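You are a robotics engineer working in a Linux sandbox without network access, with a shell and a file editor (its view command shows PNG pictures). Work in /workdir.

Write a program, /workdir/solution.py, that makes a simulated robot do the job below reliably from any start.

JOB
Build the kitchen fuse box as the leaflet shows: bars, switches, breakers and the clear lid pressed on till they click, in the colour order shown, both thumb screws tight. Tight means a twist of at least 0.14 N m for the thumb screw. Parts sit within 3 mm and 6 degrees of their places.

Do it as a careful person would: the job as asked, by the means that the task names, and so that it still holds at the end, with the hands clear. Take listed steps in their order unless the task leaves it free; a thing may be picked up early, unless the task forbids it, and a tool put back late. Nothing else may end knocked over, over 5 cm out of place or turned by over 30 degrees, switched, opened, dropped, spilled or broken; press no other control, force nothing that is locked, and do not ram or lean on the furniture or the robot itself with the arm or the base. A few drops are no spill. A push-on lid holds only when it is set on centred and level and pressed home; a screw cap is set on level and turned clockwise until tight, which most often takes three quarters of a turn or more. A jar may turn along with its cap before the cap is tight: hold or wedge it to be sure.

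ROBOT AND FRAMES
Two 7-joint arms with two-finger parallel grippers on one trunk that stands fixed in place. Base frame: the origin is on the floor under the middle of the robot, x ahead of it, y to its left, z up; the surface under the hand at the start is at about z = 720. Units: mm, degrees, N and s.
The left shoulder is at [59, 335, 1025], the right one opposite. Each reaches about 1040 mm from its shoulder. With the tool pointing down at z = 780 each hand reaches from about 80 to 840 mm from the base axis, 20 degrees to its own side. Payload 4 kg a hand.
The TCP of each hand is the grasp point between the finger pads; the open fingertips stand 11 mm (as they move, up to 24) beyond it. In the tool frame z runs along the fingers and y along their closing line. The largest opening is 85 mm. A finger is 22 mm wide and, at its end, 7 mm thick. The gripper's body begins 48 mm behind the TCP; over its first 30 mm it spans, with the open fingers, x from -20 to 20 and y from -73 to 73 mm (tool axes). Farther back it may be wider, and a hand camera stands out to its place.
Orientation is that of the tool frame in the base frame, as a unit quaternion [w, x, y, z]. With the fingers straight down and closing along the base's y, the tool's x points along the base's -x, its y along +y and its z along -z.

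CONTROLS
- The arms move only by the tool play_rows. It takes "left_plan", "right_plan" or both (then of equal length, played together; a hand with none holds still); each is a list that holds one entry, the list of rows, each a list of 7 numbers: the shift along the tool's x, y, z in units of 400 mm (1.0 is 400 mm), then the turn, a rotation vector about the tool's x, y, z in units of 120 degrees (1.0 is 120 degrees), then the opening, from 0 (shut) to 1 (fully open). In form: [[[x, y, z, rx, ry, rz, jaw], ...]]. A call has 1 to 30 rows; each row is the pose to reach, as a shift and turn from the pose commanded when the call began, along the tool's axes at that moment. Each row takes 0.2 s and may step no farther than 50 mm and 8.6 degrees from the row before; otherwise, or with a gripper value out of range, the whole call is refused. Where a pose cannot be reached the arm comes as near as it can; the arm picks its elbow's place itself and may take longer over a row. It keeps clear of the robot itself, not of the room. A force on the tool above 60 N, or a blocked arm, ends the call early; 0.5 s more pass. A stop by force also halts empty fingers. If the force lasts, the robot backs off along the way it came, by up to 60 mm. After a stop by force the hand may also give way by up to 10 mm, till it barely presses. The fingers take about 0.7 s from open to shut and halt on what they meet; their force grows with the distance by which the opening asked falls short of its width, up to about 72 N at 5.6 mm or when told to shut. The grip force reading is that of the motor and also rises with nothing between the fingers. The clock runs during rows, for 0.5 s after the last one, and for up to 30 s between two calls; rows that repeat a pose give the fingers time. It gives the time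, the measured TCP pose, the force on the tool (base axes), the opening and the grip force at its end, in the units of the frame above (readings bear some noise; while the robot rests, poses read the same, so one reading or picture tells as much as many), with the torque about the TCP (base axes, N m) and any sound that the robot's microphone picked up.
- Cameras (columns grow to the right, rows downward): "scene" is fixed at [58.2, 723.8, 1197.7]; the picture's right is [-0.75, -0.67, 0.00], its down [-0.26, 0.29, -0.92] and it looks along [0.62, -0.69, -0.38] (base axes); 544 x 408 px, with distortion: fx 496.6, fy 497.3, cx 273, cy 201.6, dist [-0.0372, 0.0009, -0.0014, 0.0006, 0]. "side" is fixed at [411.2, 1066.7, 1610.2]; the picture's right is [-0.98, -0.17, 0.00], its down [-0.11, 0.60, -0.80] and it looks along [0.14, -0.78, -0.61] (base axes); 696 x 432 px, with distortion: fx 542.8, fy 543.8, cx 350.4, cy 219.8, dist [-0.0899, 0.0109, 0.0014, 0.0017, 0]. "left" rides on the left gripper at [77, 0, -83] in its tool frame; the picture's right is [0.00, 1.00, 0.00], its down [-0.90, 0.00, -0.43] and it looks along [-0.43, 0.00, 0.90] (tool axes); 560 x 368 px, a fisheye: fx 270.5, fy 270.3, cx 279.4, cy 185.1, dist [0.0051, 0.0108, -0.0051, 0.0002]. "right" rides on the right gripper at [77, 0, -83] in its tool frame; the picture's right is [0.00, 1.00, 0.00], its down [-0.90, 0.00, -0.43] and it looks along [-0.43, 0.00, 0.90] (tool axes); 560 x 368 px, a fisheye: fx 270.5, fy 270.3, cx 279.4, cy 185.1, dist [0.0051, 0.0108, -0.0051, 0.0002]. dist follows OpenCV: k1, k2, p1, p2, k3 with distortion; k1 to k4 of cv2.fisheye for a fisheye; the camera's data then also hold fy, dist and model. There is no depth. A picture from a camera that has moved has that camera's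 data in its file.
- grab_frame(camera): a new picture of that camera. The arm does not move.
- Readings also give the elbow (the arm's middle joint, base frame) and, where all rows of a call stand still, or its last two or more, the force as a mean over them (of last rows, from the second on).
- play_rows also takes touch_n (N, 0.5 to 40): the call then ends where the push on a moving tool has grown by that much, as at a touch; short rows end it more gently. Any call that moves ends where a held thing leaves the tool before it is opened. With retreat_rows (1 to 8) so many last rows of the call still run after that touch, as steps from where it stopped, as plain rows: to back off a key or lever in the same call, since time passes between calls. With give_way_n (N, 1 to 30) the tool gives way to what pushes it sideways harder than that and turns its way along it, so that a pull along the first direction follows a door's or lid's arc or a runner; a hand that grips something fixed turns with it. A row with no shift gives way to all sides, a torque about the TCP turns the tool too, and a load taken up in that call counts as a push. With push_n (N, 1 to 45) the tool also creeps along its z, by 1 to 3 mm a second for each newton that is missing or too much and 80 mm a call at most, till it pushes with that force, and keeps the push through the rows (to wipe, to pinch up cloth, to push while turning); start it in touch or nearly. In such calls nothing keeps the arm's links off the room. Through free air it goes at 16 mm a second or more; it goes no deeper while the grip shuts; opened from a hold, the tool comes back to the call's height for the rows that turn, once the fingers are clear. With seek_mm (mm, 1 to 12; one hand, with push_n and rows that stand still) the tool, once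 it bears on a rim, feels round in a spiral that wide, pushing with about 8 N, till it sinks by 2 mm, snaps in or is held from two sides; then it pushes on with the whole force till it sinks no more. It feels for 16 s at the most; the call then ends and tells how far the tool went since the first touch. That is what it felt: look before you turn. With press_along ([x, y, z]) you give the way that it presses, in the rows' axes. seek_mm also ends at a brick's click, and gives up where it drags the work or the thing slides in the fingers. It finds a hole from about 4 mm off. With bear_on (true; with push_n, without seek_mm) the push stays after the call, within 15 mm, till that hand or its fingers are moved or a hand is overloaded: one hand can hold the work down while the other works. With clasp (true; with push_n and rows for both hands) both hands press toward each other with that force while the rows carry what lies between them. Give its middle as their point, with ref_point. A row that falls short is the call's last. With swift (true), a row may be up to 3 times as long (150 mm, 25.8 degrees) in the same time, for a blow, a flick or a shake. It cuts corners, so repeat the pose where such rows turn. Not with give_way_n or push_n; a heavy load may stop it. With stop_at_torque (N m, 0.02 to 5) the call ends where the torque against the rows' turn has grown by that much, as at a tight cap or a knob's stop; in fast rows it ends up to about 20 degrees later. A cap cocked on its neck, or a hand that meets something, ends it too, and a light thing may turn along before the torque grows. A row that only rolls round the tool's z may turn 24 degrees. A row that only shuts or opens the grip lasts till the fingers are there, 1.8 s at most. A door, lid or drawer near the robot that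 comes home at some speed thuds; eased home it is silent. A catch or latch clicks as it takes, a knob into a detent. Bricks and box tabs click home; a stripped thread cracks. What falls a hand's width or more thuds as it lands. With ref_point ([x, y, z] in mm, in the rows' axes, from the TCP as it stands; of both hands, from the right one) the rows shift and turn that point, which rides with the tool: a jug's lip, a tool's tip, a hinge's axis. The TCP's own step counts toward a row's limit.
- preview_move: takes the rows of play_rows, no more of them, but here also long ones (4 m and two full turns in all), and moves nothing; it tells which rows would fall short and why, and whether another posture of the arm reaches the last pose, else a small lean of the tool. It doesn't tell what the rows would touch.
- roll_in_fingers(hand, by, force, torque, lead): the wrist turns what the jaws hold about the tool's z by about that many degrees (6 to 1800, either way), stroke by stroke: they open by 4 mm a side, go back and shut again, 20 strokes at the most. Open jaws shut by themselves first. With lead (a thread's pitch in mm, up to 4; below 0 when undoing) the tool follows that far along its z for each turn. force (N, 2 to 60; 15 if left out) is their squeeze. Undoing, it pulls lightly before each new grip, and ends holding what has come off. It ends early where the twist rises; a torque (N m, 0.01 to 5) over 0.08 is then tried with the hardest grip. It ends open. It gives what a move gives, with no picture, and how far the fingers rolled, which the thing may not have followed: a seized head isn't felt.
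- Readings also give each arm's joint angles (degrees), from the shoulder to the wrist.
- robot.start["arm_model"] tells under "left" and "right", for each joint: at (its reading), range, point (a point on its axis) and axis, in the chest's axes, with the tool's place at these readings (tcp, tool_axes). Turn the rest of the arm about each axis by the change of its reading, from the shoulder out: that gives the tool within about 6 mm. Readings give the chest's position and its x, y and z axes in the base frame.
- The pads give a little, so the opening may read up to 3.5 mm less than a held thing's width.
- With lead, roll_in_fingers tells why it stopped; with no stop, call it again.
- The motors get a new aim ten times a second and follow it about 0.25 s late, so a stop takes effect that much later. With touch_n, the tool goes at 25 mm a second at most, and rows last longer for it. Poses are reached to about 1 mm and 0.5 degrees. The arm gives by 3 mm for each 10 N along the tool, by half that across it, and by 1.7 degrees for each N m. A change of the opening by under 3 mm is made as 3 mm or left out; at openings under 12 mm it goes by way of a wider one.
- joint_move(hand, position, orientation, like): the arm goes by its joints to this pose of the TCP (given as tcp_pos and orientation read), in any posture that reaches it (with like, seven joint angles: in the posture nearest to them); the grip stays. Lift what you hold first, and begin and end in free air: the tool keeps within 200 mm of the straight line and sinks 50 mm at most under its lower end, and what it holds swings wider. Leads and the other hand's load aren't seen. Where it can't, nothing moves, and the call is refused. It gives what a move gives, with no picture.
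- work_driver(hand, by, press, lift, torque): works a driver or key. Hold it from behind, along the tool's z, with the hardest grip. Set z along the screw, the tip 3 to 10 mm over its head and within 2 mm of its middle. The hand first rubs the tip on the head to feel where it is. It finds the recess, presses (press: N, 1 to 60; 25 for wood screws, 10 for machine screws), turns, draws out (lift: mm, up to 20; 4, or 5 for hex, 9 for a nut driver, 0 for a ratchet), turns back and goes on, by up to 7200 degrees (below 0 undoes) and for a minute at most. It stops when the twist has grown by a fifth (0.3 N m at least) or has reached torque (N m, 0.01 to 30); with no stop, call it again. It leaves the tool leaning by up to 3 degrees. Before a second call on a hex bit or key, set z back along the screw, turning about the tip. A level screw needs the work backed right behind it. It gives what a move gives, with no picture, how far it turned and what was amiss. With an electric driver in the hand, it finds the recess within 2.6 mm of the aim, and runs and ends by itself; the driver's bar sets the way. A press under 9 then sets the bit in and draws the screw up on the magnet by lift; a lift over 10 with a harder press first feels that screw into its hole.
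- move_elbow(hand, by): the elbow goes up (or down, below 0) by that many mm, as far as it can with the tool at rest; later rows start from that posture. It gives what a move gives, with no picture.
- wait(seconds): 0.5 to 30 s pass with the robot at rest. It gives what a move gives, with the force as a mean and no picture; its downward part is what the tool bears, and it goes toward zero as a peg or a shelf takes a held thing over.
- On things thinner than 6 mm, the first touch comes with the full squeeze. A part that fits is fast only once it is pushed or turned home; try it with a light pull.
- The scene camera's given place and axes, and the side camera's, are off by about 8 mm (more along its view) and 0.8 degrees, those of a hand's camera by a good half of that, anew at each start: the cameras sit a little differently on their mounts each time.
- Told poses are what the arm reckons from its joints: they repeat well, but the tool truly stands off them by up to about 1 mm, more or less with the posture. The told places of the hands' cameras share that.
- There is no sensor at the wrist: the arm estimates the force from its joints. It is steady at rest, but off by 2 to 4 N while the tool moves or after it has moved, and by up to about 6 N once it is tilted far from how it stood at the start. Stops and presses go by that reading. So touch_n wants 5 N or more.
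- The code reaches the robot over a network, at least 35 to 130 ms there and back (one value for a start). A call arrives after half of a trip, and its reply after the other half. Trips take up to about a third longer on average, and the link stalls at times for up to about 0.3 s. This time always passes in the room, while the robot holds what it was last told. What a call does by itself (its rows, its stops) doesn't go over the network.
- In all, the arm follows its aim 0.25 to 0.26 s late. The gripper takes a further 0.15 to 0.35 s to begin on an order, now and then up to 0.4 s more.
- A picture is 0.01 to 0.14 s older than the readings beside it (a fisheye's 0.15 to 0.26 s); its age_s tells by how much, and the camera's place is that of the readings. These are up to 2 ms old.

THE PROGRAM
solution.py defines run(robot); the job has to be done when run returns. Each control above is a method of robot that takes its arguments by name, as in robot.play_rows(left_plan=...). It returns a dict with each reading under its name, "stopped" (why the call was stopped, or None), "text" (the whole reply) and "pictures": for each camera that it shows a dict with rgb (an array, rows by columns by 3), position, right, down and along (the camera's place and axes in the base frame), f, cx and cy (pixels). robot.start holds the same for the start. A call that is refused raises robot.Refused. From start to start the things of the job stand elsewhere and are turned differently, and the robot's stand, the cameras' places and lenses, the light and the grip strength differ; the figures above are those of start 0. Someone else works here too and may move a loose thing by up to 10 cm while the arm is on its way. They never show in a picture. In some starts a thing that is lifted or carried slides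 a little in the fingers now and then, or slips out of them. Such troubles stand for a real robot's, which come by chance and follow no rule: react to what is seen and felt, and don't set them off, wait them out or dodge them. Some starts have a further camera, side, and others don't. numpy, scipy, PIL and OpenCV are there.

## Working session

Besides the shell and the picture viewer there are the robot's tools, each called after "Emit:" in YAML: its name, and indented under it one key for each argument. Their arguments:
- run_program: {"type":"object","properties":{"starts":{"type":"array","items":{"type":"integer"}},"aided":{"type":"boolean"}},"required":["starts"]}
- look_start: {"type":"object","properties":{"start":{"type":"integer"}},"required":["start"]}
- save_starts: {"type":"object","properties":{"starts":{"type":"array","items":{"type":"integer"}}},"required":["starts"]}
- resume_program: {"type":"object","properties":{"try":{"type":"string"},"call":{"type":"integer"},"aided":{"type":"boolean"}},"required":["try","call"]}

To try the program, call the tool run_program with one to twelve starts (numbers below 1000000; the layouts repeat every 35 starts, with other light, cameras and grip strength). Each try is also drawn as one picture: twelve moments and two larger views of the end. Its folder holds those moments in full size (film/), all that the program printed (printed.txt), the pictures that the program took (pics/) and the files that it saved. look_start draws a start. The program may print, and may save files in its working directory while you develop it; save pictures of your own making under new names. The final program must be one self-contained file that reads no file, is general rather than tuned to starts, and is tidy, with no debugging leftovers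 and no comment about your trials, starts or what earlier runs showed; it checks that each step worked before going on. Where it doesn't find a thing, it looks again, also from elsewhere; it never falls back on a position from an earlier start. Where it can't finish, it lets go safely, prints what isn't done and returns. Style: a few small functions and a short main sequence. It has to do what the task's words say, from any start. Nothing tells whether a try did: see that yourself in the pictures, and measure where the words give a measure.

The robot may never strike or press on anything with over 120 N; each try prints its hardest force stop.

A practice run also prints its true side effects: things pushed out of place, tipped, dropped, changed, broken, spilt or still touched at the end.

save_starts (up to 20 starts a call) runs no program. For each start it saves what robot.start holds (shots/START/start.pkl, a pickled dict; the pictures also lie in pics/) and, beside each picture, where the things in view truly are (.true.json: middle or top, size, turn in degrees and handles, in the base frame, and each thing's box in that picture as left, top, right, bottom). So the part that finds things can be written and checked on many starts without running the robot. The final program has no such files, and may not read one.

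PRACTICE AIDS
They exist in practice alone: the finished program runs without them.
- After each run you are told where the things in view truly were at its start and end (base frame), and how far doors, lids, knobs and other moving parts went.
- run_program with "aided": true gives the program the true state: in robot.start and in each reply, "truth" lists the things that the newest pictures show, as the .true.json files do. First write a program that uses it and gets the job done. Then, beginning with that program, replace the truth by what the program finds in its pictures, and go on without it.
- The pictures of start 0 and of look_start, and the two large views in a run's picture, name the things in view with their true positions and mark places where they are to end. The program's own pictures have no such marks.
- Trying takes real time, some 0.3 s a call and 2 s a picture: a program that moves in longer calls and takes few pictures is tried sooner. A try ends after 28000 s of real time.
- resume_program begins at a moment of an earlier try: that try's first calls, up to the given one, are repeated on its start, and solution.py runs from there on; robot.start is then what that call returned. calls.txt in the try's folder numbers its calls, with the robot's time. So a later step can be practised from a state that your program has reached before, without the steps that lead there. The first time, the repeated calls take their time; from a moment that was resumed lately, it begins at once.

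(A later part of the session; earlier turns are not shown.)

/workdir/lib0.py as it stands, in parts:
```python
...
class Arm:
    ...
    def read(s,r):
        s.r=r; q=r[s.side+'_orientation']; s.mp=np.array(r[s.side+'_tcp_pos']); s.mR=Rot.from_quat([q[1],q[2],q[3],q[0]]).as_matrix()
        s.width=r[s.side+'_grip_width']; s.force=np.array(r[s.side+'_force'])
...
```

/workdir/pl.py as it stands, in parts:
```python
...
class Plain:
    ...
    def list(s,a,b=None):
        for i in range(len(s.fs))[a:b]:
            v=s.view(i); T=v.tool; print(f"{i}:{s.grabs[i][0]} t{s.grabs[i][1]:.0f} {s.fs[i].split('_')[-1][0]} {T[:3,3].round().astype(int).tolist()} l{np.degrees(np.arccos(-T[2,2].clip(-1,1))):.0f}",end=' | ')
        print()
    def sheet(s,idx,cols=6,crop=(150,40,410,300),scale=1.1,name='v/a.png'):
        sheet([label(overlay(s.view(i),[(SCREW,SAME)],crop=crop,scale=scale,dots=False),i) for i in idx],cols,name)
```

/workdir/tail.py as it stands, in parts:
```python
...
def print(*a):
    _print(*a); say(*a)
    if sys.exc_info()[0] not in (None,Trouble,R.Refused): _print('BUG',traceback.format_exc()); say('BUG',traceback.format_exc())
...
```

```bash
cd /workdir && cat src/h_plan.py src/i_kit.py
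```

```text
# ---------------------------------------------------------------- choosing grasps

PLAY = 7
HOP_COST = 3.5
MARGINS, TIGHT = ((2, 4), (5, 12)), ((1, 4), (4, 12))
WRIST = [disc('', 0, 0, 43, (-150, -95)), disc('', 0, 0, 48, (-250, -150)), Block('', (45, 104), 46, (-125, -68))]
Grip = collections.namedtuple('Grip', 'tools costs width leeway')
Hop = collections.namedtuple('Hop', 'arm start grasp grip target cost')


def skin(blocks, step, sides=1):
    """Points over the faces of blocks, or with two sides only along their edges."""
    points = []
    for block in blocks:
        grid = np.array(list(itertools.product(*(np.linspace(-1, 1, int(2 * half / step) + 2) for half in block.half))))
        grid = grid[(np.abs(grid) == 1).sum(1) >= sides]
        if block.round:
            grid[:, :2] /= norm(grid[:, :2]).clip(1)[:, None]
        points.append(block.mid + grid * block.half)
    return np.vstack(points).astype(np.float32)


@functools.cache
def hand_points(width):
    """Points on the fingers, wherever they are while they shut on this width, and points on the rest of the hand."""
    opening, tip = min(width + PLAY, FULL_OPENING), fingertip(width)
    pads, blocks = [Block('', 22, (s * width / 2, s * (opening / 2 + 7)), (tip - 37.5, tip)) for s in BOTH], hand_shape(opening).blocks
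    rest, kept = np.r_[skin(blocks[4:], 15), skin(WRIST, 25)], []
    rest = rest[np.argsort(-norm(rest * (2, 1, 1) + 150 * Z))]
    while len(rest):
        kept.append(rest[0])
        rest = rest[norm(rest - rest[0]) > np.clip(-rest[0, 2] / 3, 9, 30)]
    return np.r_[skin(pads, 5.6, 2), skin(blocks[2:4], 8, 2)], np.array(kept)


def clear_of(shape, tools, width, axis=0 * X):
    """Indices of the tool poses at which the hand touches the shape at most on its faces across the axis."""
    keep = np.arange(len(tools))
    for points, (margin, _) in zip(hand_points(width), MARGINS):
        points = carry(tools[keep], points)
        for mid, half in zip(shape.mids, shape.halves + np.where(axis, -0.5, margin)):
            clear = ~(np.abs(points - mid.astype(np.float32)) < half).all(-1).any(-1)
            keep, points = keep[clear], points[clear]
    return keep


def grip_across(axis, shape, block, sides=BOTH):
    """The tool poses, in a part's frame, at which the pads take one of its blocks; one side will do for a part with twins."""
    width, a, b, tips = 2 * block.half @ axis, np.roll(axis, 1), np.roll(axis, 2), []
    for side, angle in itertools.product(sides, range(0, 360, 15)):
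        tip = shift(block.mid) @ turn(axis, angle)
        tip[:3, :3] = tip[:3, :3] @ np.array([side * a, side * axis, -b]).T
        steps = (spread(block.half @ way + 6, np.clip(block.half @ way / 3.5, 1.8, 12)) for way in (a, b))
        tips += [shift(u * a + v * b) @ tip for u, v in itertools.product(*steps)]
    face = np.array([block.mid + (u * a + v * b) * block.half for u, v in itertools.product(spread(1, 1 / 6), repeat=2)])
    local = carry(inv(tips), face)
    touched = (np.abs(local[..., 0]) < 10) & (np.abs(local[..., 2] + 18.75) < 18)
    share = (touched.mean(1) * max(1, 4 * (block.half @ a) * (block.half @ b) / 450)).clip(0, 1)
    lever = norm(touched @ face / touched.sum(1, keepdims=True).clip(1) - shape.centre)
    tools, costs = np.float32(tips @ shift(0, 0, -fingertip(width)))[share > 0.16], (4 * (1 - share) ** 2 + lever / 40)[share > 0.16]
    keep = clear_of(shape, tools, width, axis)
    return Grip(tools[keep], costs[keep], width, 2.5)


def pinched(shape, tips, least):
    """For fingertip poses at which the pads would meet a shape nearly face to face: tool poses, costs and widths.

    A pinch is the better the less it slants and the farther from the pads' ends it bears.
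    """
    local = carry(np.float32(inv(tips)), np.float32(shape.edge))
    x, y, z = np.moveaxis(local, -1, 0)
    between, on_pad, contacts = (np.abs(x) < 12) & (z < 1), (np.abs(x) < 9.5) & (z < -1.5), []
    for side in BOTH:
        met = on_pad & (side * y > np.where(between, side * y, -99).max(1, keepdims=True) - 1)
        contacts.append(np.where(met.any(1)[:, None], (met[:, None] @ local)[:, 0] / met.sum(1, keepdims=True).clip(1), -side * 99))
    across, middle = contacts[0] - contacts[1], (contacts[0] + contacts[1]) / 2
    slants, widths = norm(across[:, ::2]) / across[:, 1].clip(1), np.ceil(across[:, 1] / 3 + 0.3).astype(int) * 3
    depths = np.min([np.minimum(-contact[:, 2], 12 - np.abs(contact[:, 0])) for contact in contacts], 0)
    good = (across[:, 1] > least) & (widths <= FULL_OPENING - PLAY) & (slants < 0.5)
    tools = tips[good] @ twist(np.c_[middle[good] * Y - fingertip(widths[good, None]) * Z, 0 * middle[good]])
    return tools, 4 * slants[good] + 14 / depths[good], widths[good]


class Room:
    """The space that the things on the bench leave to the hands."""

    def __init__(self, arms, things, margins=MARGINS):
        self.arms, self.margins = arms, margins
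        self.maps = {margin: height_map(things, margin) for margin in (0, *np.ravel(margins))}

    def costs(self, tools, width, rise=30):
        """For each arm, what speaks against each pose, come to from so far above: lean, stretch, posture and crowding."""
        flat = tools.reshape(-1, 4, 4).astype(np.float32)
        lines = np.array([arm.kinematics.line(flat) for arm in self.arms])
        spans, lean = np.maximum(norm(lines) + 4, norm(lines + rise * Z)), np.degrees(np.arccos(-flat[:, 2, 2].clip(-1, 1)))
        reached = (lean < 63) & (spans < LONGEST_SPAN) & (spans > 330)
        costs, keep = (lean / 45) ** 2 + ((spans - 695).clip(0) / 35) ** 2, np.flatnonzero(reached.any(0))
        for points, (least, ample) in zip(hand_points(width), self.margins):
            points = carry(flat[keep], points)
            clear = (points[..., 2] - height_at(self.maps[least], points)).min(1) > 0.7 * least
            keep, points = keep[clear], points[clear]
            costs[:, keep] += (1 - (points[..., 2] - height_at(self.maps[ample], points)).min(1) / ample).clip(0, 1)
        total = np.full(costs.shape, np.inf, np.float32)
        for index, arm in enumerate(self.arms):
            own = keep[reached[index, keep]]
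            total[index, own] = costs[index, own] + arm.kinematics.postures(flat[own])[1].min(1) / 2
        return np.where(total < 40, total, np.inf).reshape(len(self.arms), *tools.shape[:-2])

    def holds(self, part, grips, pose, rise=30):
        """The costs of holding a part at a pose, by arm, twin and grasp."""
        return np.concatenate([self.costs(pose @ part.twins[:, None] @ grip.tools, grip.width, rise) for grip in grips], -1)

    def reaches(self, part):
        return np.isfinite(self.holds(part, part.grips, part.pose)).any()

    def pinches(self, part):
        """Grasps that meet a small part askew from the robot's side: good enough to lift it out of a tight spot."""
        chance, least, found = np.random.default_rng(), 0.6 * part.grips[0].width, []
        for _ in range(50):
            tips = twist(chance.uniform((-16, 0, -3, 0, 0, 0), (16, 0, 8, 0, 0, 0), (8000, 6)))
            turns = twist(np.zeros((len(tips), 6)))
            turns[:, :3, :3] = Rotation.from_euler('ZXY', chance.uniform((-55, -14, -40), (55, 14, -5), (len(tips), 3)), degrees=True).as_matrix()
            tips = inv(part.pose) @ shift(part.middle) @ turns @ DOWN @ tips
            found.append(pinched(part.shape, tips, least))
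        tools, costs, widths = map(np.concatenate, zip(*found))
        for width in np.unique(widths):
            own = np.flatnonzero(widths == width)
            totals = self.costs(part.pose @ tools[own], width, 10).min(0) + costs[own]
            best = own[totals.argsort()[:min(np.isfinite(totals).sum(), 20)]]
            yield Grip(tools[best], costs[best], width, max(width - least, PLAY - 1))

    def rests(self, part, ups, on_table=False):
        """Poses in which a part can be put down on free stretches of the mat, or lying on the table in front of it."""
        heights, size, spots = self.maps[0], norm(part.shape.high - part.shape.low) / 2, []
        floor, ground = (TABLE, np.roll(heights, -58, 0) > MAT_TOP - 2) if on_table else (MAT_TOP, heights > MAT_TOP - 2)
        masks = heights < floor + 2, heights < MAT_TOP + 15, ground
        clear, airy, footing = (cv2.distanceTransform(np.uint8(mask), cv2.DIST_L2, 5) for mask in masks)
        space = np.minimum(clear, footing * max(1, size / 75))
        cells = np.argwhere(space[::4, ::4] > 20) * 4
        merit = np.minimum(airy[tuple(cells.T)], 90) + 2 * np.minimum(space[tuple(cells.T)], max(45, size)) - 0.2 * np.abs(cells[:, 0] - 200)
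        while len(cells) and len(spots) < 6:
            spots.append(cells[merit.argmax()])
            far = norm(cells - spots[-1]) > 90
            cells, merit = cells[far], merit[far]
        poses = [shift(*(spot + AREA_LOW), floor) @ turn(Z, yaw) @ part.resting(up)
                 for spot, yaw, up in itertools.product(spots, range(0, 360, 30), ups) if not (on_table and up[2] > 0.9)]
        core = part.shape.centre + (part.shape.edge - part.shape.centre) / max(1, size / 50)
        return [pose for pose in poses
                if height_at(clear, carry(pose, part.shape.edge)).min() > 4 and height_at(footing, carry(pose, core)).min() > 4]


def cheapest_hop(room, part, grips, targets, ends, rise=30):
    """The best grasp of a part, and the target to bring it to; ends are the costs at the targets, by arm, twin and grasp."""
    start = room.holds(part, grips, part.pose, rise) + np.concatenate([grip.costs + 2 * part.misses[grip.width] for grip in grips])
    totals = start.min(1) + np.min(ends, (0, 2), initial=np.inf) if targets else np.array([])
    if not np.isfinite(totals).any():
        return None
    arm, grasp = np.unravel_index(totals.argmin(), totals.shape)
    target, twin = divmod(np.argmin([end[arm, :, grasp] for end in ends]), len(part.twins))
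    tool, grip = [(tool, grip) for grip in grips for tool in grip.tools][grasp]
    return Hop(room.arms[arm], part.pose @ part.twins[start[arm, :, grasp].argmin()], tool, grip, targets[target] @ part.twins[twin], totals.min())


def hop_towards(room, part, targets):
    """The first move of the cheapest way to bring a part to one of the targets, with put-downs and new grasps where needed.

    Low targets are preferred, and a last grasp at which the hand's camera looks down on the target.
    """
    quality = np.concatenate([grip.costs for grip in part.grips])
    sights = unit((np.concatenate([grip.tools for grip in part.grips]) @ CAMERA)[:, :3, 3])
    drawbacks = quality * part.snaps + 12 * (1 - sights[:, 2].clip(0) ** 2) ** 4
    ends = [1.5 * room.holds(part, part.grips, target, 50) + drawbacks + (target - targets[0])[2, 3] / 8 for target in targets]
    hop = cheapest_hop(room, part, part.grips, targets, ends)
    if (hop and hop.cost < HOP_COST + 5) or not room.reaches(part):
        return hop
    rests, stops = [], []
    for on_table in (False, True):
        more = room.rests(part, part.steady_ups, on_table)
        rests, stops = rests + more, stops + [room.holds(part, part.grips, rest) for rest in more]
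        later, onward = [], np.min(ends, (0, 2))
        for _ in range(3 if rests else 0):
            later = np.array(stops) + HOP_COST + (np.min(stops, 2) + quality + onward).min((1, 2))[:, None, None, None]
            onward = np.minimum(onward, later.min((0, 2)))
        if hop := cheapest_hop(room, part, part.grips, targets + rests, [*ends, *later]):
            return hop


def hop_aside(room, part, away_from):
    """A move that puts a part down in the open, well away from a spot: by a square grasp or else askew, on a steady side or else as it is."""
    for askew in (False, True):
        grips = list(room.pinches(part)) if askew else part.grips
        for ups in (part.steady_ups, [part.pose[2, :3]]) if grips else ():
            rests = room.rests(part, ups)
            nearness = [4 * np.clip(1.5 - norm(middle_of(part.shape, rest)[:3, 3] - away_from) / 130, 0, 1) for rest in rests]
            if hop := cheapest_hop(room, part, grips, rests, [room.holds(part, grips, rest) + near for rest, near in zip(rests, nearness)], 10):
                return hop


# ---------------------------------------------------------------- the leaflet's steps

RAIL = (('main switch', 'red', 2), ('earth leakage switch', 'yellow', 2), ('purple breaker', 'purple', 1), ('blue breaker', 'blue', 1),
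        ('black breaker', 'dark', 1), ('black breaker', 'dark', 1), ('orange breaker', 'orange', 1), ('green breaker', 'green', 1),
        ('blank module', 'grey', 1))


class Part(Thing):
    """A thing that goes into the box.

    seat is its place in the box, releases are the heights above that at which the fingers may let go,
    and entry is the height within which it is in its guides. It comes down a sidestep clear of its neighbour.
    misses counts, by their width, the grasps that did not hold it where it lies.
    """

    def __init__(self, name, shape, grips, seat, entry, snaps=False, releases=(0,), sidestep=0, steady_ups=None, **symmetry):
        super().__init__(name, shape, **symmetry)
        self.grips, self.seat, self.entry, self.snaps, self.releases, self.sidestep = grips, seat, entry, snaps, releases, sidestep
        self.steady_ups, self.misses = steady_ups or self.ups, collections.Counter()
        self.sure = self.handled = self.tumbled = self.doubted = self.fitted = False

    def lose(self, why):
        """Marks it as to be looked for."""
        self.sure = False
        raise Trouble(f'the {self.name} {why}')

    def try_in(self, grip):
        """Notes a try at putting it in with this grip, which makes another one the likelier choice should there be a next try."""
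        self.grips = [own._replace(costs=own.costs + (own is grip)) for own in self.grips]

    def fit_in(self, box):
        self.fitted = True
        self.place(box @ self.seat)

    def offset(self, pose):
        """By how many mm and degrees it is off a pose."""
        ways = apart(middle_of(self.shape, self.pose @ self.twins), middle_of(self.shape, pose))
        return norm(ways[:, :3]).min(), norm(ways[:, 3:]).min()


def grommets():
    rubber = Block('', 10, 31.8, (0, 28.8))
    grips = [grip_across(X, GROMMET, rubber, [1]), grip_across(Y, GROMMET, rubber, [1]), grip_across(Z, GROMMET, rubber)]
    return [Part('grommet', GROMMET, grips, shift(83.5, k * SLOT_PITCH, 10.6), 23, releases=(0, 4, 8, 12, 16), twins=2, ups=(Z, X), odd_ups=(Y,))
            for k in (1, 0, -1)]


def bars():
    shape, plastic = bar_shape('blue'), Block('', 14, 56, (0, 20))
    grips = [grip_across(X, shape, plastic, [1]), grip_across(Y, shape, plastic, [1]), grip_across(Z, shape, Block('', 10, 51.6, (0, 27)))]
    return [*(Part(f'{colour} bar', bar_shape(colour), grips, shift(56, y, 3), 4.5, True, twins=2, ups=(Z, X), odd_ups=(-Z,))
              for colour, y in (('blue', 42), ('green', -42))),
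            Part('busbar', BUSBAR, [grip_across(X, BUSBAR, Block('', 12, 160, (2, 21.6)))], shift(-53, 1.5 * PITCH, 3), 6.5, odd_ups=(-X, -Z))]


@functools.cache
def module_grips(ways):
    shape, width = module_shape('red', ways), 18 * ways - 0.2
    return [grip_across(X, shape, Block('', 45, width, (49, 67))), grip_across(Y, shape, Block('', 45, width, (10, 67))),
            *(grip_across(axis, shape, Block('', (s * 23, s * 41), width, (0, 49))) for s in BOTH for axis in (Y, Z))]


def modules():
    """The switches, the breakers and the blank, from right to left."""
    start = -5.5 * PITCH
    for name, colour, ways in RAIL:
        symmetry = dict(twins=2, ups=(Z, Y), odd_ups=(X,)) if colour == 'grey' else dict(ups=(Z, Y, -Y), odd_ups=(X, -X))
        yield Part(name, module_shape(colour, ways), module_grips(ways), shift(0, start + ways * PITCH / 2, 5.9), 3.2, True, sidestep=4, **symmetry)
        start += ways * PITCH


def closures():
    """The cover, the screws and the lid; the fingers stay off the lid's foot, where one would jam against the cover's handle."""
    knob = [grip_across(X, SCREW, Block('', 19.8, 6, (17, 30)), [1])]
    handle = grip_across(X, COVER, Block('', (40.5, 52.5), 109, (18.8, 33)))
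    rims = [grip_across(X, COVER, Block('', (-85, -23.5), 109, (0, 18.8))),
            *(grip_across(Y, COVER, Block('', 47, (s * 102.8, s * 125), (0, 18.8))) for s in BOTH)]
    lid = grip_across(X, Shape([*LID.blocks, Block('', 90, 212, (0, 7))], 0), Block('', 53, (10, 55), (0, 28)), [1])
    return [Part('cover', COVER, [handle, *(rim._replace(costs=rim.costs + 4, leeway=4) for rim in rims)], shift(0, 0, 40.5), 6),
            *(Part('thumb screw', SCREW, knob, shift(*s * POST, 44.1), 8.5, releases=(4.7,), steady_ups=(X,), twins=24, ups=(Z, X), odd_ups=(-Z,))
              for s in (-1, 1)),
            Part('clear lid', LID, [lid], shift(0, 0, 60.5), 4.5, True, twins=2)]


@functools.cache
def assembly(parts):
    """The shape of the base with these parts in their seats."""
    return Shape(BASE.blocks + [block.shifted(part.seat[:3, 3]) for part in parts for block in part.shape.blocks], 5)


def kit():
    """All parts in the order in which they go in."""
    return [*grommets(), *bars(), *modules(), *closures()]
```

```bash
cd /workdir && cat src/b_parts.py src/e_arm.py; cat dev.py
```

```text
# ---------------------------------------------------------------- the kit
# Every shape has its origin under its middle and lies as it does in the finished box:
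# x towards the back wall, y along the rail, z up.

PITCH, SLOT_PITCH, POST = 18.6, 55, np.array([64, 105])
MAT_THICKNESS = 12


def frame(colour, x, y, inner, wall, z):
    """Four walls round an opening."""
    long, wide = inner[0] / 2, inner[1] / 2
    return ([Block(colour, (x + s * long, x + s * (long + wall)), (y - wide - wall, y + wide + wall), z) for s in BOTH]
            + [Block(colour, (x - long, x + long), (y + s * wide, y + s * (wide + wall)), z) for s in BOTH])


def base_shape():
    cuts = np.sort(np.r_[-125, 125, [k * SLOT_PITCH + s * 13.3 for k in (-1, 0, 1) for s in BOTH]])
    blocks = [Block('white', 170, 250, (0, 3)), Block('white', (-85, -82), 250, (3, 40)), Block('white', (82, 85), 250, (3, 14)),
              *(Block('white', (82, 85), span, (14, 40)) for span in cuts.reshape(4, 2)), Block('steel', 35, 11 * PITCH, (3, 10.5)),
              *frame('blue', 56, 42, (15, 57), 2.8, (3, 9.8)), *frame('green', 56, -42, (15, 57), 2.8, (3, 9.8))]
    for s in BOTH:
        end = 1.5 * PITCH + s * 80.6
        blocks += [Block('white', 164, (s * 122, s * 125), (3, 40)), Block('grey', 39.6, (s * 102.3, s * 108.2), (3, 29.8)),
                   disc('white', *s * POST, 6.6, (3, 41)), disc('brass', *s * POST, 6.6, (41, 55.8)),
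                   Block('orange', (-62.3, -43.7), (end, end + s * 2.7), (3, 12))]
        for t in BOTH:
            blocks += [Block('white', (t * 75, t * 81), (s * 115, s * 121), (3, 52)),
                       Block('orange', (t * 6.6 - 53, t * 9.3 - 53), (end - s * 5.6, end), (3, 12))]
    return Shape(blocks, 5)


@functools.cache
def module_shape(colour, ways):
    """A switch or breaker; the grey one is the blank."""
    body, width = 'grey' if colour == 'grey' else 'white', 18 * ways - 0.2
    blocks = [Block(body, 82, width, (4.6, 49)), Block(body, 45, width, (49, 67)),
              *(Block(body, (s * 18, s * 41), width, (0, 4.6)) for s in BOTH)]
    if colour != 'grey':
        blocks += [Block(colour, (-15.8, -8.4), width - 5.4, (67, 76.5)), Block(colour, (2, 21.2), width - 2.6, (67, 67.1)),
                   *(disc('mark', s * 32, 18 * k - 9 * (ways - 1), 3.4, (49, 49.1)) for s in BOTH for k in range(ways))]
    return Shape(blocks)


def bar_shape(colour):
    return Shape([Block(colour, 14, 56, (0, 20)), Block('metal', 10, 51.6, (20, 27))], 3)


def cover_shape():
    return Shape([*(Block('white', (s * 23.5, s * 85), 250, (16, 18.8)) for s in BOTH),
                  *(Block('white', 47, (s * 102.8, s * 125), (16, 18.8)) for s in BOTH), *frame('white', 0, 0, (164, 244), 3, (0, 16)),
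                  Block('grey', (40.5, 52.5), 109, (18.8, 33)), Block('yellow', (-70, -56), (-20, 80), (18.8, 18.9)),
                  *(disc('mark', *s * POST, 2.5, (18.8, 18.9)) for s in BOTH)], 7)


def mat_shape():
    """The mat with its jig and holders, in the frame of the box."""
    blocks = [Block('mat', (-185, 100), 828, (-MAT_THICKNESS, 0))]
    for s in BOTH:
        blocks += [Block('wood', (s * 86, s * 95), 176, (0, 8)), Block('wood', 118, (s * 126, s * 135), (0, 8)),
                   *frame('wood', -154, s * 30 - 115, (6, 6), 8, (0, 12))]
    return Shape(blocks + [wall for y in (-28, 36, 100) for wall in frame('wood', -167, y, (11, 34), 4.2, (0, 6))], 0)


@functools.cache
def hand_shape(opening):
    """The gripper's pads, links and body in the tool frame."""
    gap, tip = opening / 2, fingertip(opening)
    swing = np.radians(46 * (1 - opening / 85))
    inner = (13.2, -77.5), (gap + 6.7, tip - 44.5)
    outer = (30.6 + 31.5 * np.cos(swing), -86 + 31.5 * np.sin(swing)), (gap + 24.7, tip - 51)
    blocks = [Block('dark', 22, (s * gap, s * (gap + 7)), (tip - 37.5, tip)) for s in BOTH]
    blocks += [Block('dark', 22, (s * (gap + 7), s * (gap + 12)), (tip - 38, tip - 16)) for s in BOTH]
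    for s in BOTH:
        blocks.append(Block('dark', 28, (s * (gap + 2), s * (gap + 31)), (tip - 56, tip - 38)))
        for link, width in ((inner, 39), (outer, 28)):
            blocks += [Block('dark', width, (s * (y - 7), s * (y + 7)), (z - 7, z + 7)) for y, z in np.linspace(*link, 6)]
    return Shape(blocks + [Block('dark', 62, 86, (-95, -66))], 0)


def fingertip(opening):
    """How far the fingertips stand beyond the TCP."""
    return np.sqrt(57.5 ** 2 - (opening / 2 - 5.7) ** 2) - 33


MAT = mat_shape()
LEAFLET = Shape([Block('white', (0, 2), 424, (0, 300))], 14)
SURROUNDINGS = Shape([Block('', 900, (s * 700, s * 999), 500) for s in BOTH], 0)
BASE = base_shape()
COVER = cover_shape()
LID = Shape([Block('clear', 53, 212, (0, 28))], 6)
SCREW = Shape([disc('dark', 0, 0, 9.9, (17, 30)), disc('steel', 0, 0, 5, (14.5, 17)), disc('steel', 0, 0, 2.5, (0, 14.5))], 2.5)
GROMMET = Shape([*(Block('dark', (s * 2, s * 5), 31.8, (0, 28.8)) for s in BOTH), Block('dark', 4, 25.6, (3, 28.8))], 3)
BUSBAR = Shape([Block('orange', 12, 160, (0, 21.6)),
                *(Block('orange', (6, 26), (y - 2.5, y + 2.5), (0, 1.4)) for y in (np.arange(8) - 3.5) * PITCH)], 5)


# ---------------------------------------------------------------- one arm

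FULL_OPENING = 85
DOWN = turn(X, 180)


class Trouble(Exception):
    """A step did not go as planned."""


def attempt(step, *arguments):
    """Takes a step and tells whether it went well; whatever went wrong is left to the next step to put right."""
    try:
        step(*arguments)
    except Exception as trouble:
        print(f'Trouble: {trouble}')
        return False
    return True


class Arm:
    """An arm with its gripper and its camera.

    load is the part in its fingers, held that part's pose in the tool frame and grip its width;
    snapped tells whether that part has been heard to snap in, and not to pop out since.
    """

    def __init__(self, robot, side):
        self.robot, self.side, self.kinematics = robot, side, Kinematics(robot.start, side)
        self.parking = shift(self.kinematics.shoulder * (1, 1.35, 1) + 360 * X) @ turn(Y, -10) @ DOWN
        self.bias, self.mount, self.load, self.held, self.grip, self.snapped = np.zeros(3), Mount(), None, SAME, 0, False
        self.note(robot.start)
        self.jaw = min(self.width, FULL_OPENING)
        self.view(robot.start)

    def note(self, reply):
        """Takes in the readings of a reply."""
        position, quaternion, self.joints, self.width, self.force, self.squeeze = (
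            np.array(reply[f'{self.side}_{name}']) for name in ('tcp_pos', 'orientation', 'joint angles', 'grip_width', 'force', 'grasp_force'))
        self.pose = shift(position - self.bias)
        self.pose[:3, :3] = Rotation.from_quat(np.roll(quaternion, -1)).as_matrix()
        self.text, self.stopped = reply['text'], reply.get('stopped') or ''
        self.snapped = (self.snapped or 'snap' in self.text or 'click' in self.text) and 'pop' not in self.text
        if self.load:
            self.mind_load()

    def mind_load(self):
        """Tells by the opening whether the load has dropped, or has slid until the fingertips caught a narrower end of it."""
        if self.width < self.grip / 2:
            self.unload().lose('has slipped out of the fingers')
        if self.width < self.grip - 3:
            self.grip = float(self.width)
            top = carry(self.pose @ self.held, self.load.shape.corners)[:, 2].max()
            self.sag(top - (self.pose @ shift(0, 0, fingertip(self.grip) - 6))[2, 3])
            raise Trouble(f'the {self.load.name} has slid in the fingers')

    def sag(self, by):
        """Takes the load to hang lower in the fingers by so much."""
        self.held = inv(self.pose) @ shift(0, 0, -max(by, 0)) @ self.pose @ self.held

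    def unload(self):
        """Takes the load to be no longer held, and to be where the fingers left it."""
        part, self.load = self.load, None
        part.place(self.pose @ self.held)
        return part

    def move(self, *goals, jaw=None, step=40, still=0, **options):
        """Goes straight from goal to goal, then rests for so many rows; tells whether it got there unhindered."""
        self.jaw = self.jaw if jaw is None else min(jaw, FULL_OPENING)
        path = [self.pose]
        for goal in goals:
            way = apart(goal, path[-1])
            count = int(max(norm(way[:3]) / step, norm(way[3:]) / (24 if options.get('swift') else 8))) + 1
            path += list(nudge(path[-1], way * np.arange(1, count + 1)[:, None] / count))
        path = np.array(path[1:] + path[-1:] * still)
        while len(path):
            rows = untwist(inv(self.pose) @ path[:30]) / np.repeat([400, 120], 3)
            rows = np.c_[rows, np.full(len(rows), self.jaw / FULL_OPENING)]
            self.note(self.robot.play_rows(**{f'{self.side}_plan': [rows.tolist()]}, **options))
            if 'left the tool' in self.stopped:
                path = path[norm(apart(path[:30], self.pose)).argmin():]
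            elif self.stopped or 'out of reach' in self.text:
                return False
            else:
                path = path[30:]
        return True

    def posture(self, goal, *later):
        """Joint angles for a pose, with the elbow where it also suits the later poses."""
        joints, awkward = self.kinematics.postures(np.array([goal, *later]))
        wraps = np.abs(np.diff(joints, axis=0)).max((0, 2), initial=0) > 180
        return joints[0, (awkward.max(0) + 50 * wraps + np.abs(joints[0] - self.joints).max(1) / 100).argmin()]

    def swing(self, goal, posture):
        """Goes by the joints through free air; where the robot finds no way, the elbow is raised first."""
        quaternion = np.roll(Rotation.from_matrix(goal[:3, :3]).as_quat(), 1)
        order = dict(hand=self.side, position=(goal[:3, 3] + self.bias).tolist(), orientation=quaternion.tolist(), like=posture.tolist())
        try:
            self.note(self.robot.joint_move(**order))
        except self.robot.Refused:
            self.note(self.robot.move_elbow(hand=self.side, by=150))
            self.note(self.robot.joint_move(**order))

    def column(self, tool, *heights, along_pads=False):
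        """Poses from one height over a tool pose to another, drawn in where they would be out of reach."""
        way = unit(Z - along_pads * tool[2, 1] * tool[:3, 1])
        count = int(abs(heights[1] - heights[0]) / 39) + 2
        return self.kinematics.within_reach(np.array([shift(way * height) @ tool for height in np.linspace(*heights, count)]))

    def view(self, reply):
        """The reply's picture; its camera place shows by how much the position readings are off."""
        view = View(reply['pictures'][self.side], self.mount, float(self.width))
        self.bias = self.bias + self.pose[:3, 3] - view.tool[:3, 3]
        self.pose[:3, 3] = view.tool[:3, 3]
        return view

    def look(self):
        return self.view(self.robot.grab_frame(camera=self.side))
import os,glob,json,pickle,sys,time
import numpy as np, cv2
def source(): return ''.join(open(f).read() for f in sorted(glob.glob('/workdir/'+os.environ.get('SRC','src')+'/*.py')))
exec(compile(source(),'all_src','exec'),globals())
open('/workdir/v/all_src.py','w').write(source())
def files(run): return [f for f in sorted(glob.glob(f'{run}/pics/*.png'),key=lambda f:int(f.split('/')[-1].split('_')[0])) if '/000_' not in f]
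def loadv(f,mount=None,opening=85.2):
    p=json.load(open(f.replace('.png','.json'))); p['rgb']=cv2.imread(f)[...,::-1].copy()
    v=View(p,mount or Mount(),opening); v.name=f; return v
def rundir(s): return glob.glob(f'/workdir/runs/00[6-9]_start{s}')[0]
def truth(s):
    th={}
    for f in glob.glob(f'/workdir/shots/{s}/pics/*.true.json'):
        for t in json.load(open(f))['things']: th[(t['name'],tuple(t['centre']))]=t
    return list(th.values())
def y0of(s): return [t for t in truth(s) if t['name']=='busbar'][0]['centre'][1]-20
def survey(s,cal=True):
    M={k:Mount() for k in('left','right')}
    if cal:
        for k,e in pickle.load(open('/workdir/v/mounts.pkl','rb'))[s].items(): M[k].error=e
    return [loadv(f,M['left' if 'left' in f else 'right']) for f in files(rundir(s))],M
def overlay(v,items,others=(),crop=None,scale=3,size=None,dots=True,pad=8):
    pts=[]
    for k,(s,T) in enumerate(items):
        keep=seen_edges(v,s,T,[i for j,i in enumerate(items) if j!=k]+list(others))
        P=carry(T,s.edge[keep]); A=s.edge_along[keep]@T[:3,:3].T
        pts.append(np.stack([v.project(P-.5*A),v.project(P+.5*A)],1))
    pts=np.vstack(pts)
    if crop is None:
        q=pts.reshape(-1,2) if len(pts) else np.array([[0,0],[560,368]])
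        crop=(*np.maximum(q.min(0)-pad,0).astype(int),*np.minimum(q.max(0)+pad,[560,368]).astype(int))
    x0,y0,x1,y1=crop
    if size: scale=min(size[0]/(x1-x0),size[1]/(y1-y0))
    M=np.array([[scale,0,(0.5-x0)*scale-.5],[0,scale,(0.5-y0)*scale-.5]])
    im=cv2.warpAffine(v.rgb.clip(0,255).astype(np.uint8),M,size or (int((x1-x0)*scale),int((y1-y0)*scale)),flags=cv2.INTER_CUBIC)
    if dots:
        for a,b in pts@M[:,:2].T+M[:,2]: cv2.line(im,tuple((a*16).astype(int)),tuple((b*16).astype(int)),(255,0,255),1,cv2.LINE_AA,4)
    return im
def sheet(ims,cols,name='v/a.png'):
    h=max(i.shape[0] for i in ims); w=max(i.shape[1] for i in ims)
    ims=[np.pad(i,((0,h-i.shape[0]),(0,w-i.shape[1]),(0,0))) for i in ims]
    while len(ims)%cols: ims.append(ims[0]*0)
    cv2.imwrite(name,np.vstack([np.hstack(ims[i:i+cols]) for i in range(0,len(ims),cols)])[...,::-1])
def label(im,t):
    cv2.putText(im,str(t),(3,14),0,0.5,(255,255,0),1,cv2.LINE_AA); return im
np.set_printoptions(precision=2,suppress=True,linewidth=160)
KIND={'main switch':('red',2),'earth leakage switch':('yellow',2),'purple breaker':('purple',1),'blue breaker':('blue',1),'black breaker':('dark',1),'orange breaker':('orange',1),'green breaker':('green',1),'blank module':('grey',1)}
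def ortho(vs,xr,yr,z,res=1.,grid=0,origin=(0,0)):
    u,w=np.meshgrid(np.arange(yr[1],yr[0],-res),np.arange(xr[1],xr[0],-res)); P=np.stack([w+origin[0],u+origin[1],0*u+z],-1)
    best=np.full(u.shape,1e9); out=np.zeros(u.shape+(3,),np.uint8)
    for v in vs:
        px=v.project(P); ok=v.inside(px)&(px[...,1]<232)|v.inside(px)&(np.abs(px[...,0]-280)<60)&(px[...,1]<300); d=norm(P-v.pose[:3,3])+1e4*~ok; m=d<best
        out[m]=cv2.remap(v.rgb,px.astype(np.float32),None,cv2.INTER_CUBIC).clip(0,255)[m]; best=np.minimum(best,d)
    if grid:
        for y in range(int(np.ceil(yr[0]/grid))*grid,yr[1],grid):
            c=int((yr[1]-y)/res); out[::4,c%out.shape[1]]=(255,0,255); cv2.putText(out,str(y),(c+2,12),0,.4,(255,255,0),1)
        for x in range(int(np.ceil(xr[0]/grid))*grid,xr[1],grid):
            c=int((xr[1]-x)/res); out[c%out.shape[0],::4]=(255,0,255); cv2.putText(out,str(x),(2,c-2),0,.4,(255,255,0),1)
    return out
```

```bash
cd /workdir && export OMP_NUM_THREADS=1 && cat > t103.py <<'E'
exec(open('/workdir/pl.py').read())
p=Plain('042_start249'); print(len(p.fs)); p.list(100)
E
timeout 500 python t103.py; ls runs/042_start249
```

```text
286
100:702 t1272 l [744, 15, 933] l10 | 101:705 t1308 l [827, 28, 799] l19 | 102:714 t1325 l [761, 30, 844] l18 | 103:718 t1333 l [668, 88, 852] l12 | 104:722 t1341 l [777, 64, 833] l18 | 105:726 t1355 l [780, 103, 930] l10 | 106:729 t1361 l [791, 39, 947] l25 | 107:732 t1366 l [738, -1, 932] l10 | 108:737 t1375 l [755, 311, 826] l30 | 109:745 t1387 l [754, 27, 876] l30 | 110:749 t1392 l [755, 29, 854] l31 | 111:757 t1403 l [754, 28, 850] l30 | 112:765 t1419 r [573, -119, 821] l18 | 113:769 t1426 r [594, -82, 829] l12 | 114:773 t1434 r [551, -75, 821] l18 | 115:779 t1455 l [582, -85, 825] l30 | 116:787 t1468 l [684, 313, 796] l30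 | 117:797 t1485 l [668, 281, 820] l18 | 118:801 t1493 l [704, 304, 823] l12 | 119:807 t1505 l [671, 330, 821] l18 | 120:811 t1510 l [685, 329, 805] l45 | 121:821 t1530 l [639, -78, 848] l45 | 122:825 t1535 l [640, -80, 846] l42 | 123:834 t1545 l [639, -80, 851] l40 | 124:842 t1562 r [644, -102, 864] l0 | 125:925 t1729 l [602, -63, 835] l12 | 126:931 t1741 r [612, -90, 845] l18 | 127:935 t1749 r [632, -52, 842] l12 | 128:939 t1757 r [590, -46, 831] l18 | 129:943 t1772 r [538, -34, 951] l10 | 130:948 t1781 r [585, -74, 966] l25 | 131:953 t1791 r [588, -137, 951] l10 | 132:960 t1816 l [691, 1, 898] l18 | 133:963 t1823 l [646, 49, 879] l12 | 134:966 t1829 l [712, 44, 898] l18 | 135:969 t1843 l [689, 92, 1018] l10 | 136:974 t1851 l [686, 31, 1031] l25 | 137:977 t1856 l [640, -11, 1018] l10 | 138:981 t1881 l [724, 47, 880] l42 | 139:991 t1903 l [699, 17, 889] l18 | 140:994 t1910 l [654, 63, 872] l12 | 141:997 t1917 l [718, 61, 890] l18 | 142:1000 t1927 l [694, 109, 1010] l10 | 143:1003 t1933 l [692, 46, 1024] l25 | 144:1008 t1941 l [647, 4, 1010] l10 | 145:1011 t1949 l [760, 27, 845] l18 | 146:1015 t1957 l [666, 86, 852] l12 | 147:1019 t1964 l [775, 62, 845] l18 | 148:1023 t1976 l [779, 102, 930] l10 | 149:1026 t1982 l [790, 36, 946] l25 | 150:1029 t1988 l [737, -3, 929] l10 | 151:1032 t2019 l [759, 24, 843] l18 | 152:1036 t2026 l [665, 82, 851] l12 | 153:1040 t2034 l [772, 56, 844] l18 | 154:1044 t2046 l [778, 95, 925] l11 | 155:1047 t2051 l [793, 29, 943] l25 | 156:1052 t2059 l [736, -8, 926] l10 | 157:1057 t2099 l [515, 420, 879] l26 | 158:1060 t2102 l [696, 420, 921] l26 | 159:1063 t2105 l [696, 239, 919] l26 | 160:1066 t2109 l [516, 240, 880] l26 | 161:1069 t2113 l [515, 60, 879] l26 | 162:1074 t2120 l [695, 60, 918] l25 | 163:1083 t2135 r [515, -420, 879] l26 | 164:1089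 t2142 r [696, -420, 918] l26 | 165:1092 t2147 r [696, -239, 920] l26 | 166:1097 t2154 r [515, -240, 879] l26 | 167:1100 t2157 r [515, -60, 879] l26 | 168:1105 t2164 r [697, -61, 919] l26 | 169:1110 t2195 l [761, 28, 845] l18 | 170:1114 t2203 l [667, 85, 852] l12 | 171:1118 t2211 l [775, 62, 844] l18 | 172:1122 t2225 l [778, 101, 932] l10 | 173:1127 t2233 l [789, 36, 948] l25 | 174:1130 t2238 l [736, -4, 931] l10 | 175:1133 t2274 l [828, 21, 803] l20 | 176:1137 t2282 l [759, 24, 845] l18 | 177:1141 t2290 l [666, 80, 852] l12 | 178:1145 t2298 l [773, 55, 845] l18 | 179:1149 t2315 l [777, 94, 924] l10 | 180:1152 t2320 l [793, 29, 942] l25 | 181:1155 t2326 l [735, -8, 924] l10 | 182:1158 t2358 l [761, 28, 844] l18 | 183:1162 t2366 l [667, 85, 852] l12 | 184:1166 t2374 l [774, 62, 844] l18 | 185:1171 t2413 l [760, 25, 844] l18 | 186:1175 t2421 l [665, 83, 853] l12 | 187:1179 t2429 l [773, 59, 844] l18 | 188:1183 t2462 l [523, 492, 932] l25 | 189:1188 t2471 l [702, 491, 971] l26 | 190:1191 t2474 l [703, 311, 972] l26 | 191:1196 t2482 l [524, 311, 932] l26 | 192:1199 t2485 l [522, 132, 932] l26 | 193:1204 t2492 l [702, 131, 971] l25 | 194:1209 t2499 r [523, -491, 932] l26 | 195:1212 t2504 r [703, -490, 972] l26 | 196:1215 t2506 r [703, -311, 971] l25 | 197:1220 t2513 r [523, -312, 932] l26 | 198:1223 t2517 r [523, -132, 932] l26 | 199:1228 t2523 r [703, -131, 971] l26 | 200:1235 t2563 l [760, 26, 844] l18 | 201:1239 t2571 l [667, 85, 853] l12 | 202:1243 t2579 l [774, 60, 844] l18 | 203:1247 t2595 l [778, 101, 930] l10 | 204:1252 t2603 l [790, 35, 947] l25 | 205:1255 t2608 l [736, -3, 931] l10 | 206:1258 t2640 l [761, 27, 844] l18 | 207:1262 t2648 l [668, 85, 854] l12 | 208:1266 t2656 l [775, 63, 844] l18 | 209:1270 t2673 l [778, 101, 930] l10 | 210:1273 t2678 l [791, 36, 946]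 l25 | 211:1278 t2686 l [737, -3, 931] l10 | 212:1281 t2722 l [828, 22, 807] l20 | 213:1286 t2734 l [759, 22, 845] l18 | 214:1290 t2740 l [666, 81, 853] l12 | 215:1294 t2748 l [772, 56, 844] l18 | 216:1298 t2763 l [778, 96, 925] l10 | 217:1301 t2769 l [793, 29, 942] l25 | 218:1304 t2774 l [736, -8, 923] l10 | 219:1307 t2807 l [760, 28, 844] l18 | 220:1311 t2815 l [668, 85, 853] l12 | 221:1315 t2823 l [775, 62, 844] l18 | 222:1319 t2838 l [778, 101, 930] l10 | 223:1322 t2842 l [790, 35, 947] l25 | 224:1327 t2850 l [736, -3, 930] l10 | 225:1330 t2886 l [829, 23, 809] l21 | 226:1336 t2896 l [508, 435, 890] l26 | 227:1339 t2899 l [688, 436, 930] l26 | 228:1342 t2902 l [688, 255, 931] l26 | 229:1345 t2905 l [509, 256, 890] l25 | 230:1348 t2910 l [508, 75, 890] l26 | 231:1353 t2916 l [688, 76, 930] l26 | 232:1362 t2930 r [508, -436, 890] l25 | 233:1365 t2933 r [688, -435, 931] l26 | 234:1368 t2937 r [689, -256, 929] l26 | 235:1371 t2940 r [508, -256, 890] l26 | 236:1374 t2944 r [508, -75, 891] l26 | 237:1379 t2951 r [688, -76, 930] l26 | 238:1386 t2983 l [760, 27, 845] l18 | 239:1390 t2991 l [666, 85, 852] l12 | 240:1394 t2999 l [774, 61, 845] l18 | 241:1399 t3035 l [759, 23, 845] l18 | 242:1403 t3043 l [666, 82, 852] l12 | 243:1407 t3050 l [773, 57, 845] l18 | 244:1411 t3062 l [779, 96, 926] l10 | 245:1416 t3072 l [793, 29, 942] l25 | 246:1419 t3076 l [736, -7, 925] l10 | 247:1422 t3108 l [760, 23, 844] l18 | 248:1426 t3116 l [665, 81, 853] l12 | 249:1430 t3124 l [772, 56, 844] l18 | 250:1435 t3164 l [760, 23, 845] l18 | 251:1439 t3172 l [666, 81, 852] l12 | 252:1443 t3180 l [772, 56, 845] l18 | 253:1449 t3212 l [565, 458, 912] l26 | 254:1454 t3220 l [745, 458, 951] l25 | 255:1457 t3223 l [745, 278, 952] l26 | 256:1462 t3229 l [564, 278, 911] l25 | 257:1465 t3232 l [564, 99,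 912] l26 | 258:1470 t3239 l [744, 98, 952] l25 | 259:1477 t3250 r [564, -459, 913] l26 | 260:1482 t3258 r [743, -458, 951] l26 | 261:1485 t3261 r [745, -278, 952] l26 | 262:1490 t3270 r [564, -277, 912] l26 | 263:1493 t3272 r [564, -98, 912] l26 | 264:1498 t3279 r [745, -98, 951] l26 | 265:1503 t3321 l [761, 27, 844] l18 | 266:1507 t3329 l [666, 85, 852] l12 | 267:1511 t3337 l [773, 62, 844] l18 | 268:1515 t3348 l [778, 101, 931] l10 | 269:1518 t3353 l [789, 35, 947] l25 | 270:1523 t3362 l [735, -3, 931] l10 | 271:1526 t3394 l [759, 25, 843] l18 | 272:1530 t3402 l [665, 81, 852] l12 | 273:1534 t3410 l [772, 56, 844] l18 | 274:1539 t3450 l [758, 23, 845] l18 | 275:1543 t3460 l [665, 80, 853] l12 | 276:1547 t3468 l [771, 56, 844] l18 | 277:1551 t3478 l [780, 93, 917] l10 | 278:1554 t3483 l [795, 27, 935] l25 | 279:1557 t3488 l [737, -9, 918] l10 | 280:1560 t3521 l [759, 24, 845] l18 | 281:1564 t3528 l [664, 80, 852] l12 | 282:1568 t3537 l [772, 57, 844] l18 | 283:1572 t3547 l [777, 95, 924] l10 | 284:1575 t3552 l [794, 30, 943] l25 | 285:1580 t3560 l [736, -7, 924] l10 | 
calls.txt
film
film.png
pics
printed.txt
solution.py
```

```bash
cd /workdir && export OMP_NUM_THREADS=1 && cat > t103.py <<'E'
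exec(open('/workdir/pl.py').read())
p=Plain('042_start249'); p.list(84,101)
p.sheet([88,89,90,91,92,93,94,95,96,97,98,99,100,101,102,103,104,105],6,crop=(130,20,430,320),scale=1.05)
p.sheet([123,124,125,126,127,128,130,132,133,134,138,139,140,145,146,147,175,212],6,crop=(130,20,430,320),scale=1.05,name='v/b.png')
E
timeout 500 python t103.py
```

```text
84:608 t1038 r [708, 90, 846] l30 | 85:622 t1059 r [756, -317, 853] l30 | 86:630 t1071 r [707, 108, 902] l30 | 87:634 t1078 r [709, 109, 847] l30 | 88:651 t1138 l [769, 42, 834] l18 | 89:655 t1146 l [673, 99, 852] l12 | 90:659 t1154 l [783, 80, 836] l18 | 91:663 t1162 l [784, 117, 927] l10 | 92:668 t1170 l [792, 55, 941] l25 | 93:671 t1175 l [745, 12, 928] l10 | 94:674 t1211 l [829, 39, 806] l21 | 95:682 t1224 l [769, 46, 835] l18 | 96:686 t1232 l [673, 101, 852] l12 | 97:690 t1241 l [782, 81, 834] l18 | 98:694 t1259 l [783, 120, 933] l10 | 99:697 t1264 l [792, 57, 947] l25 | 100:702 t1272 l [744, 15, 933] l10 | 
```

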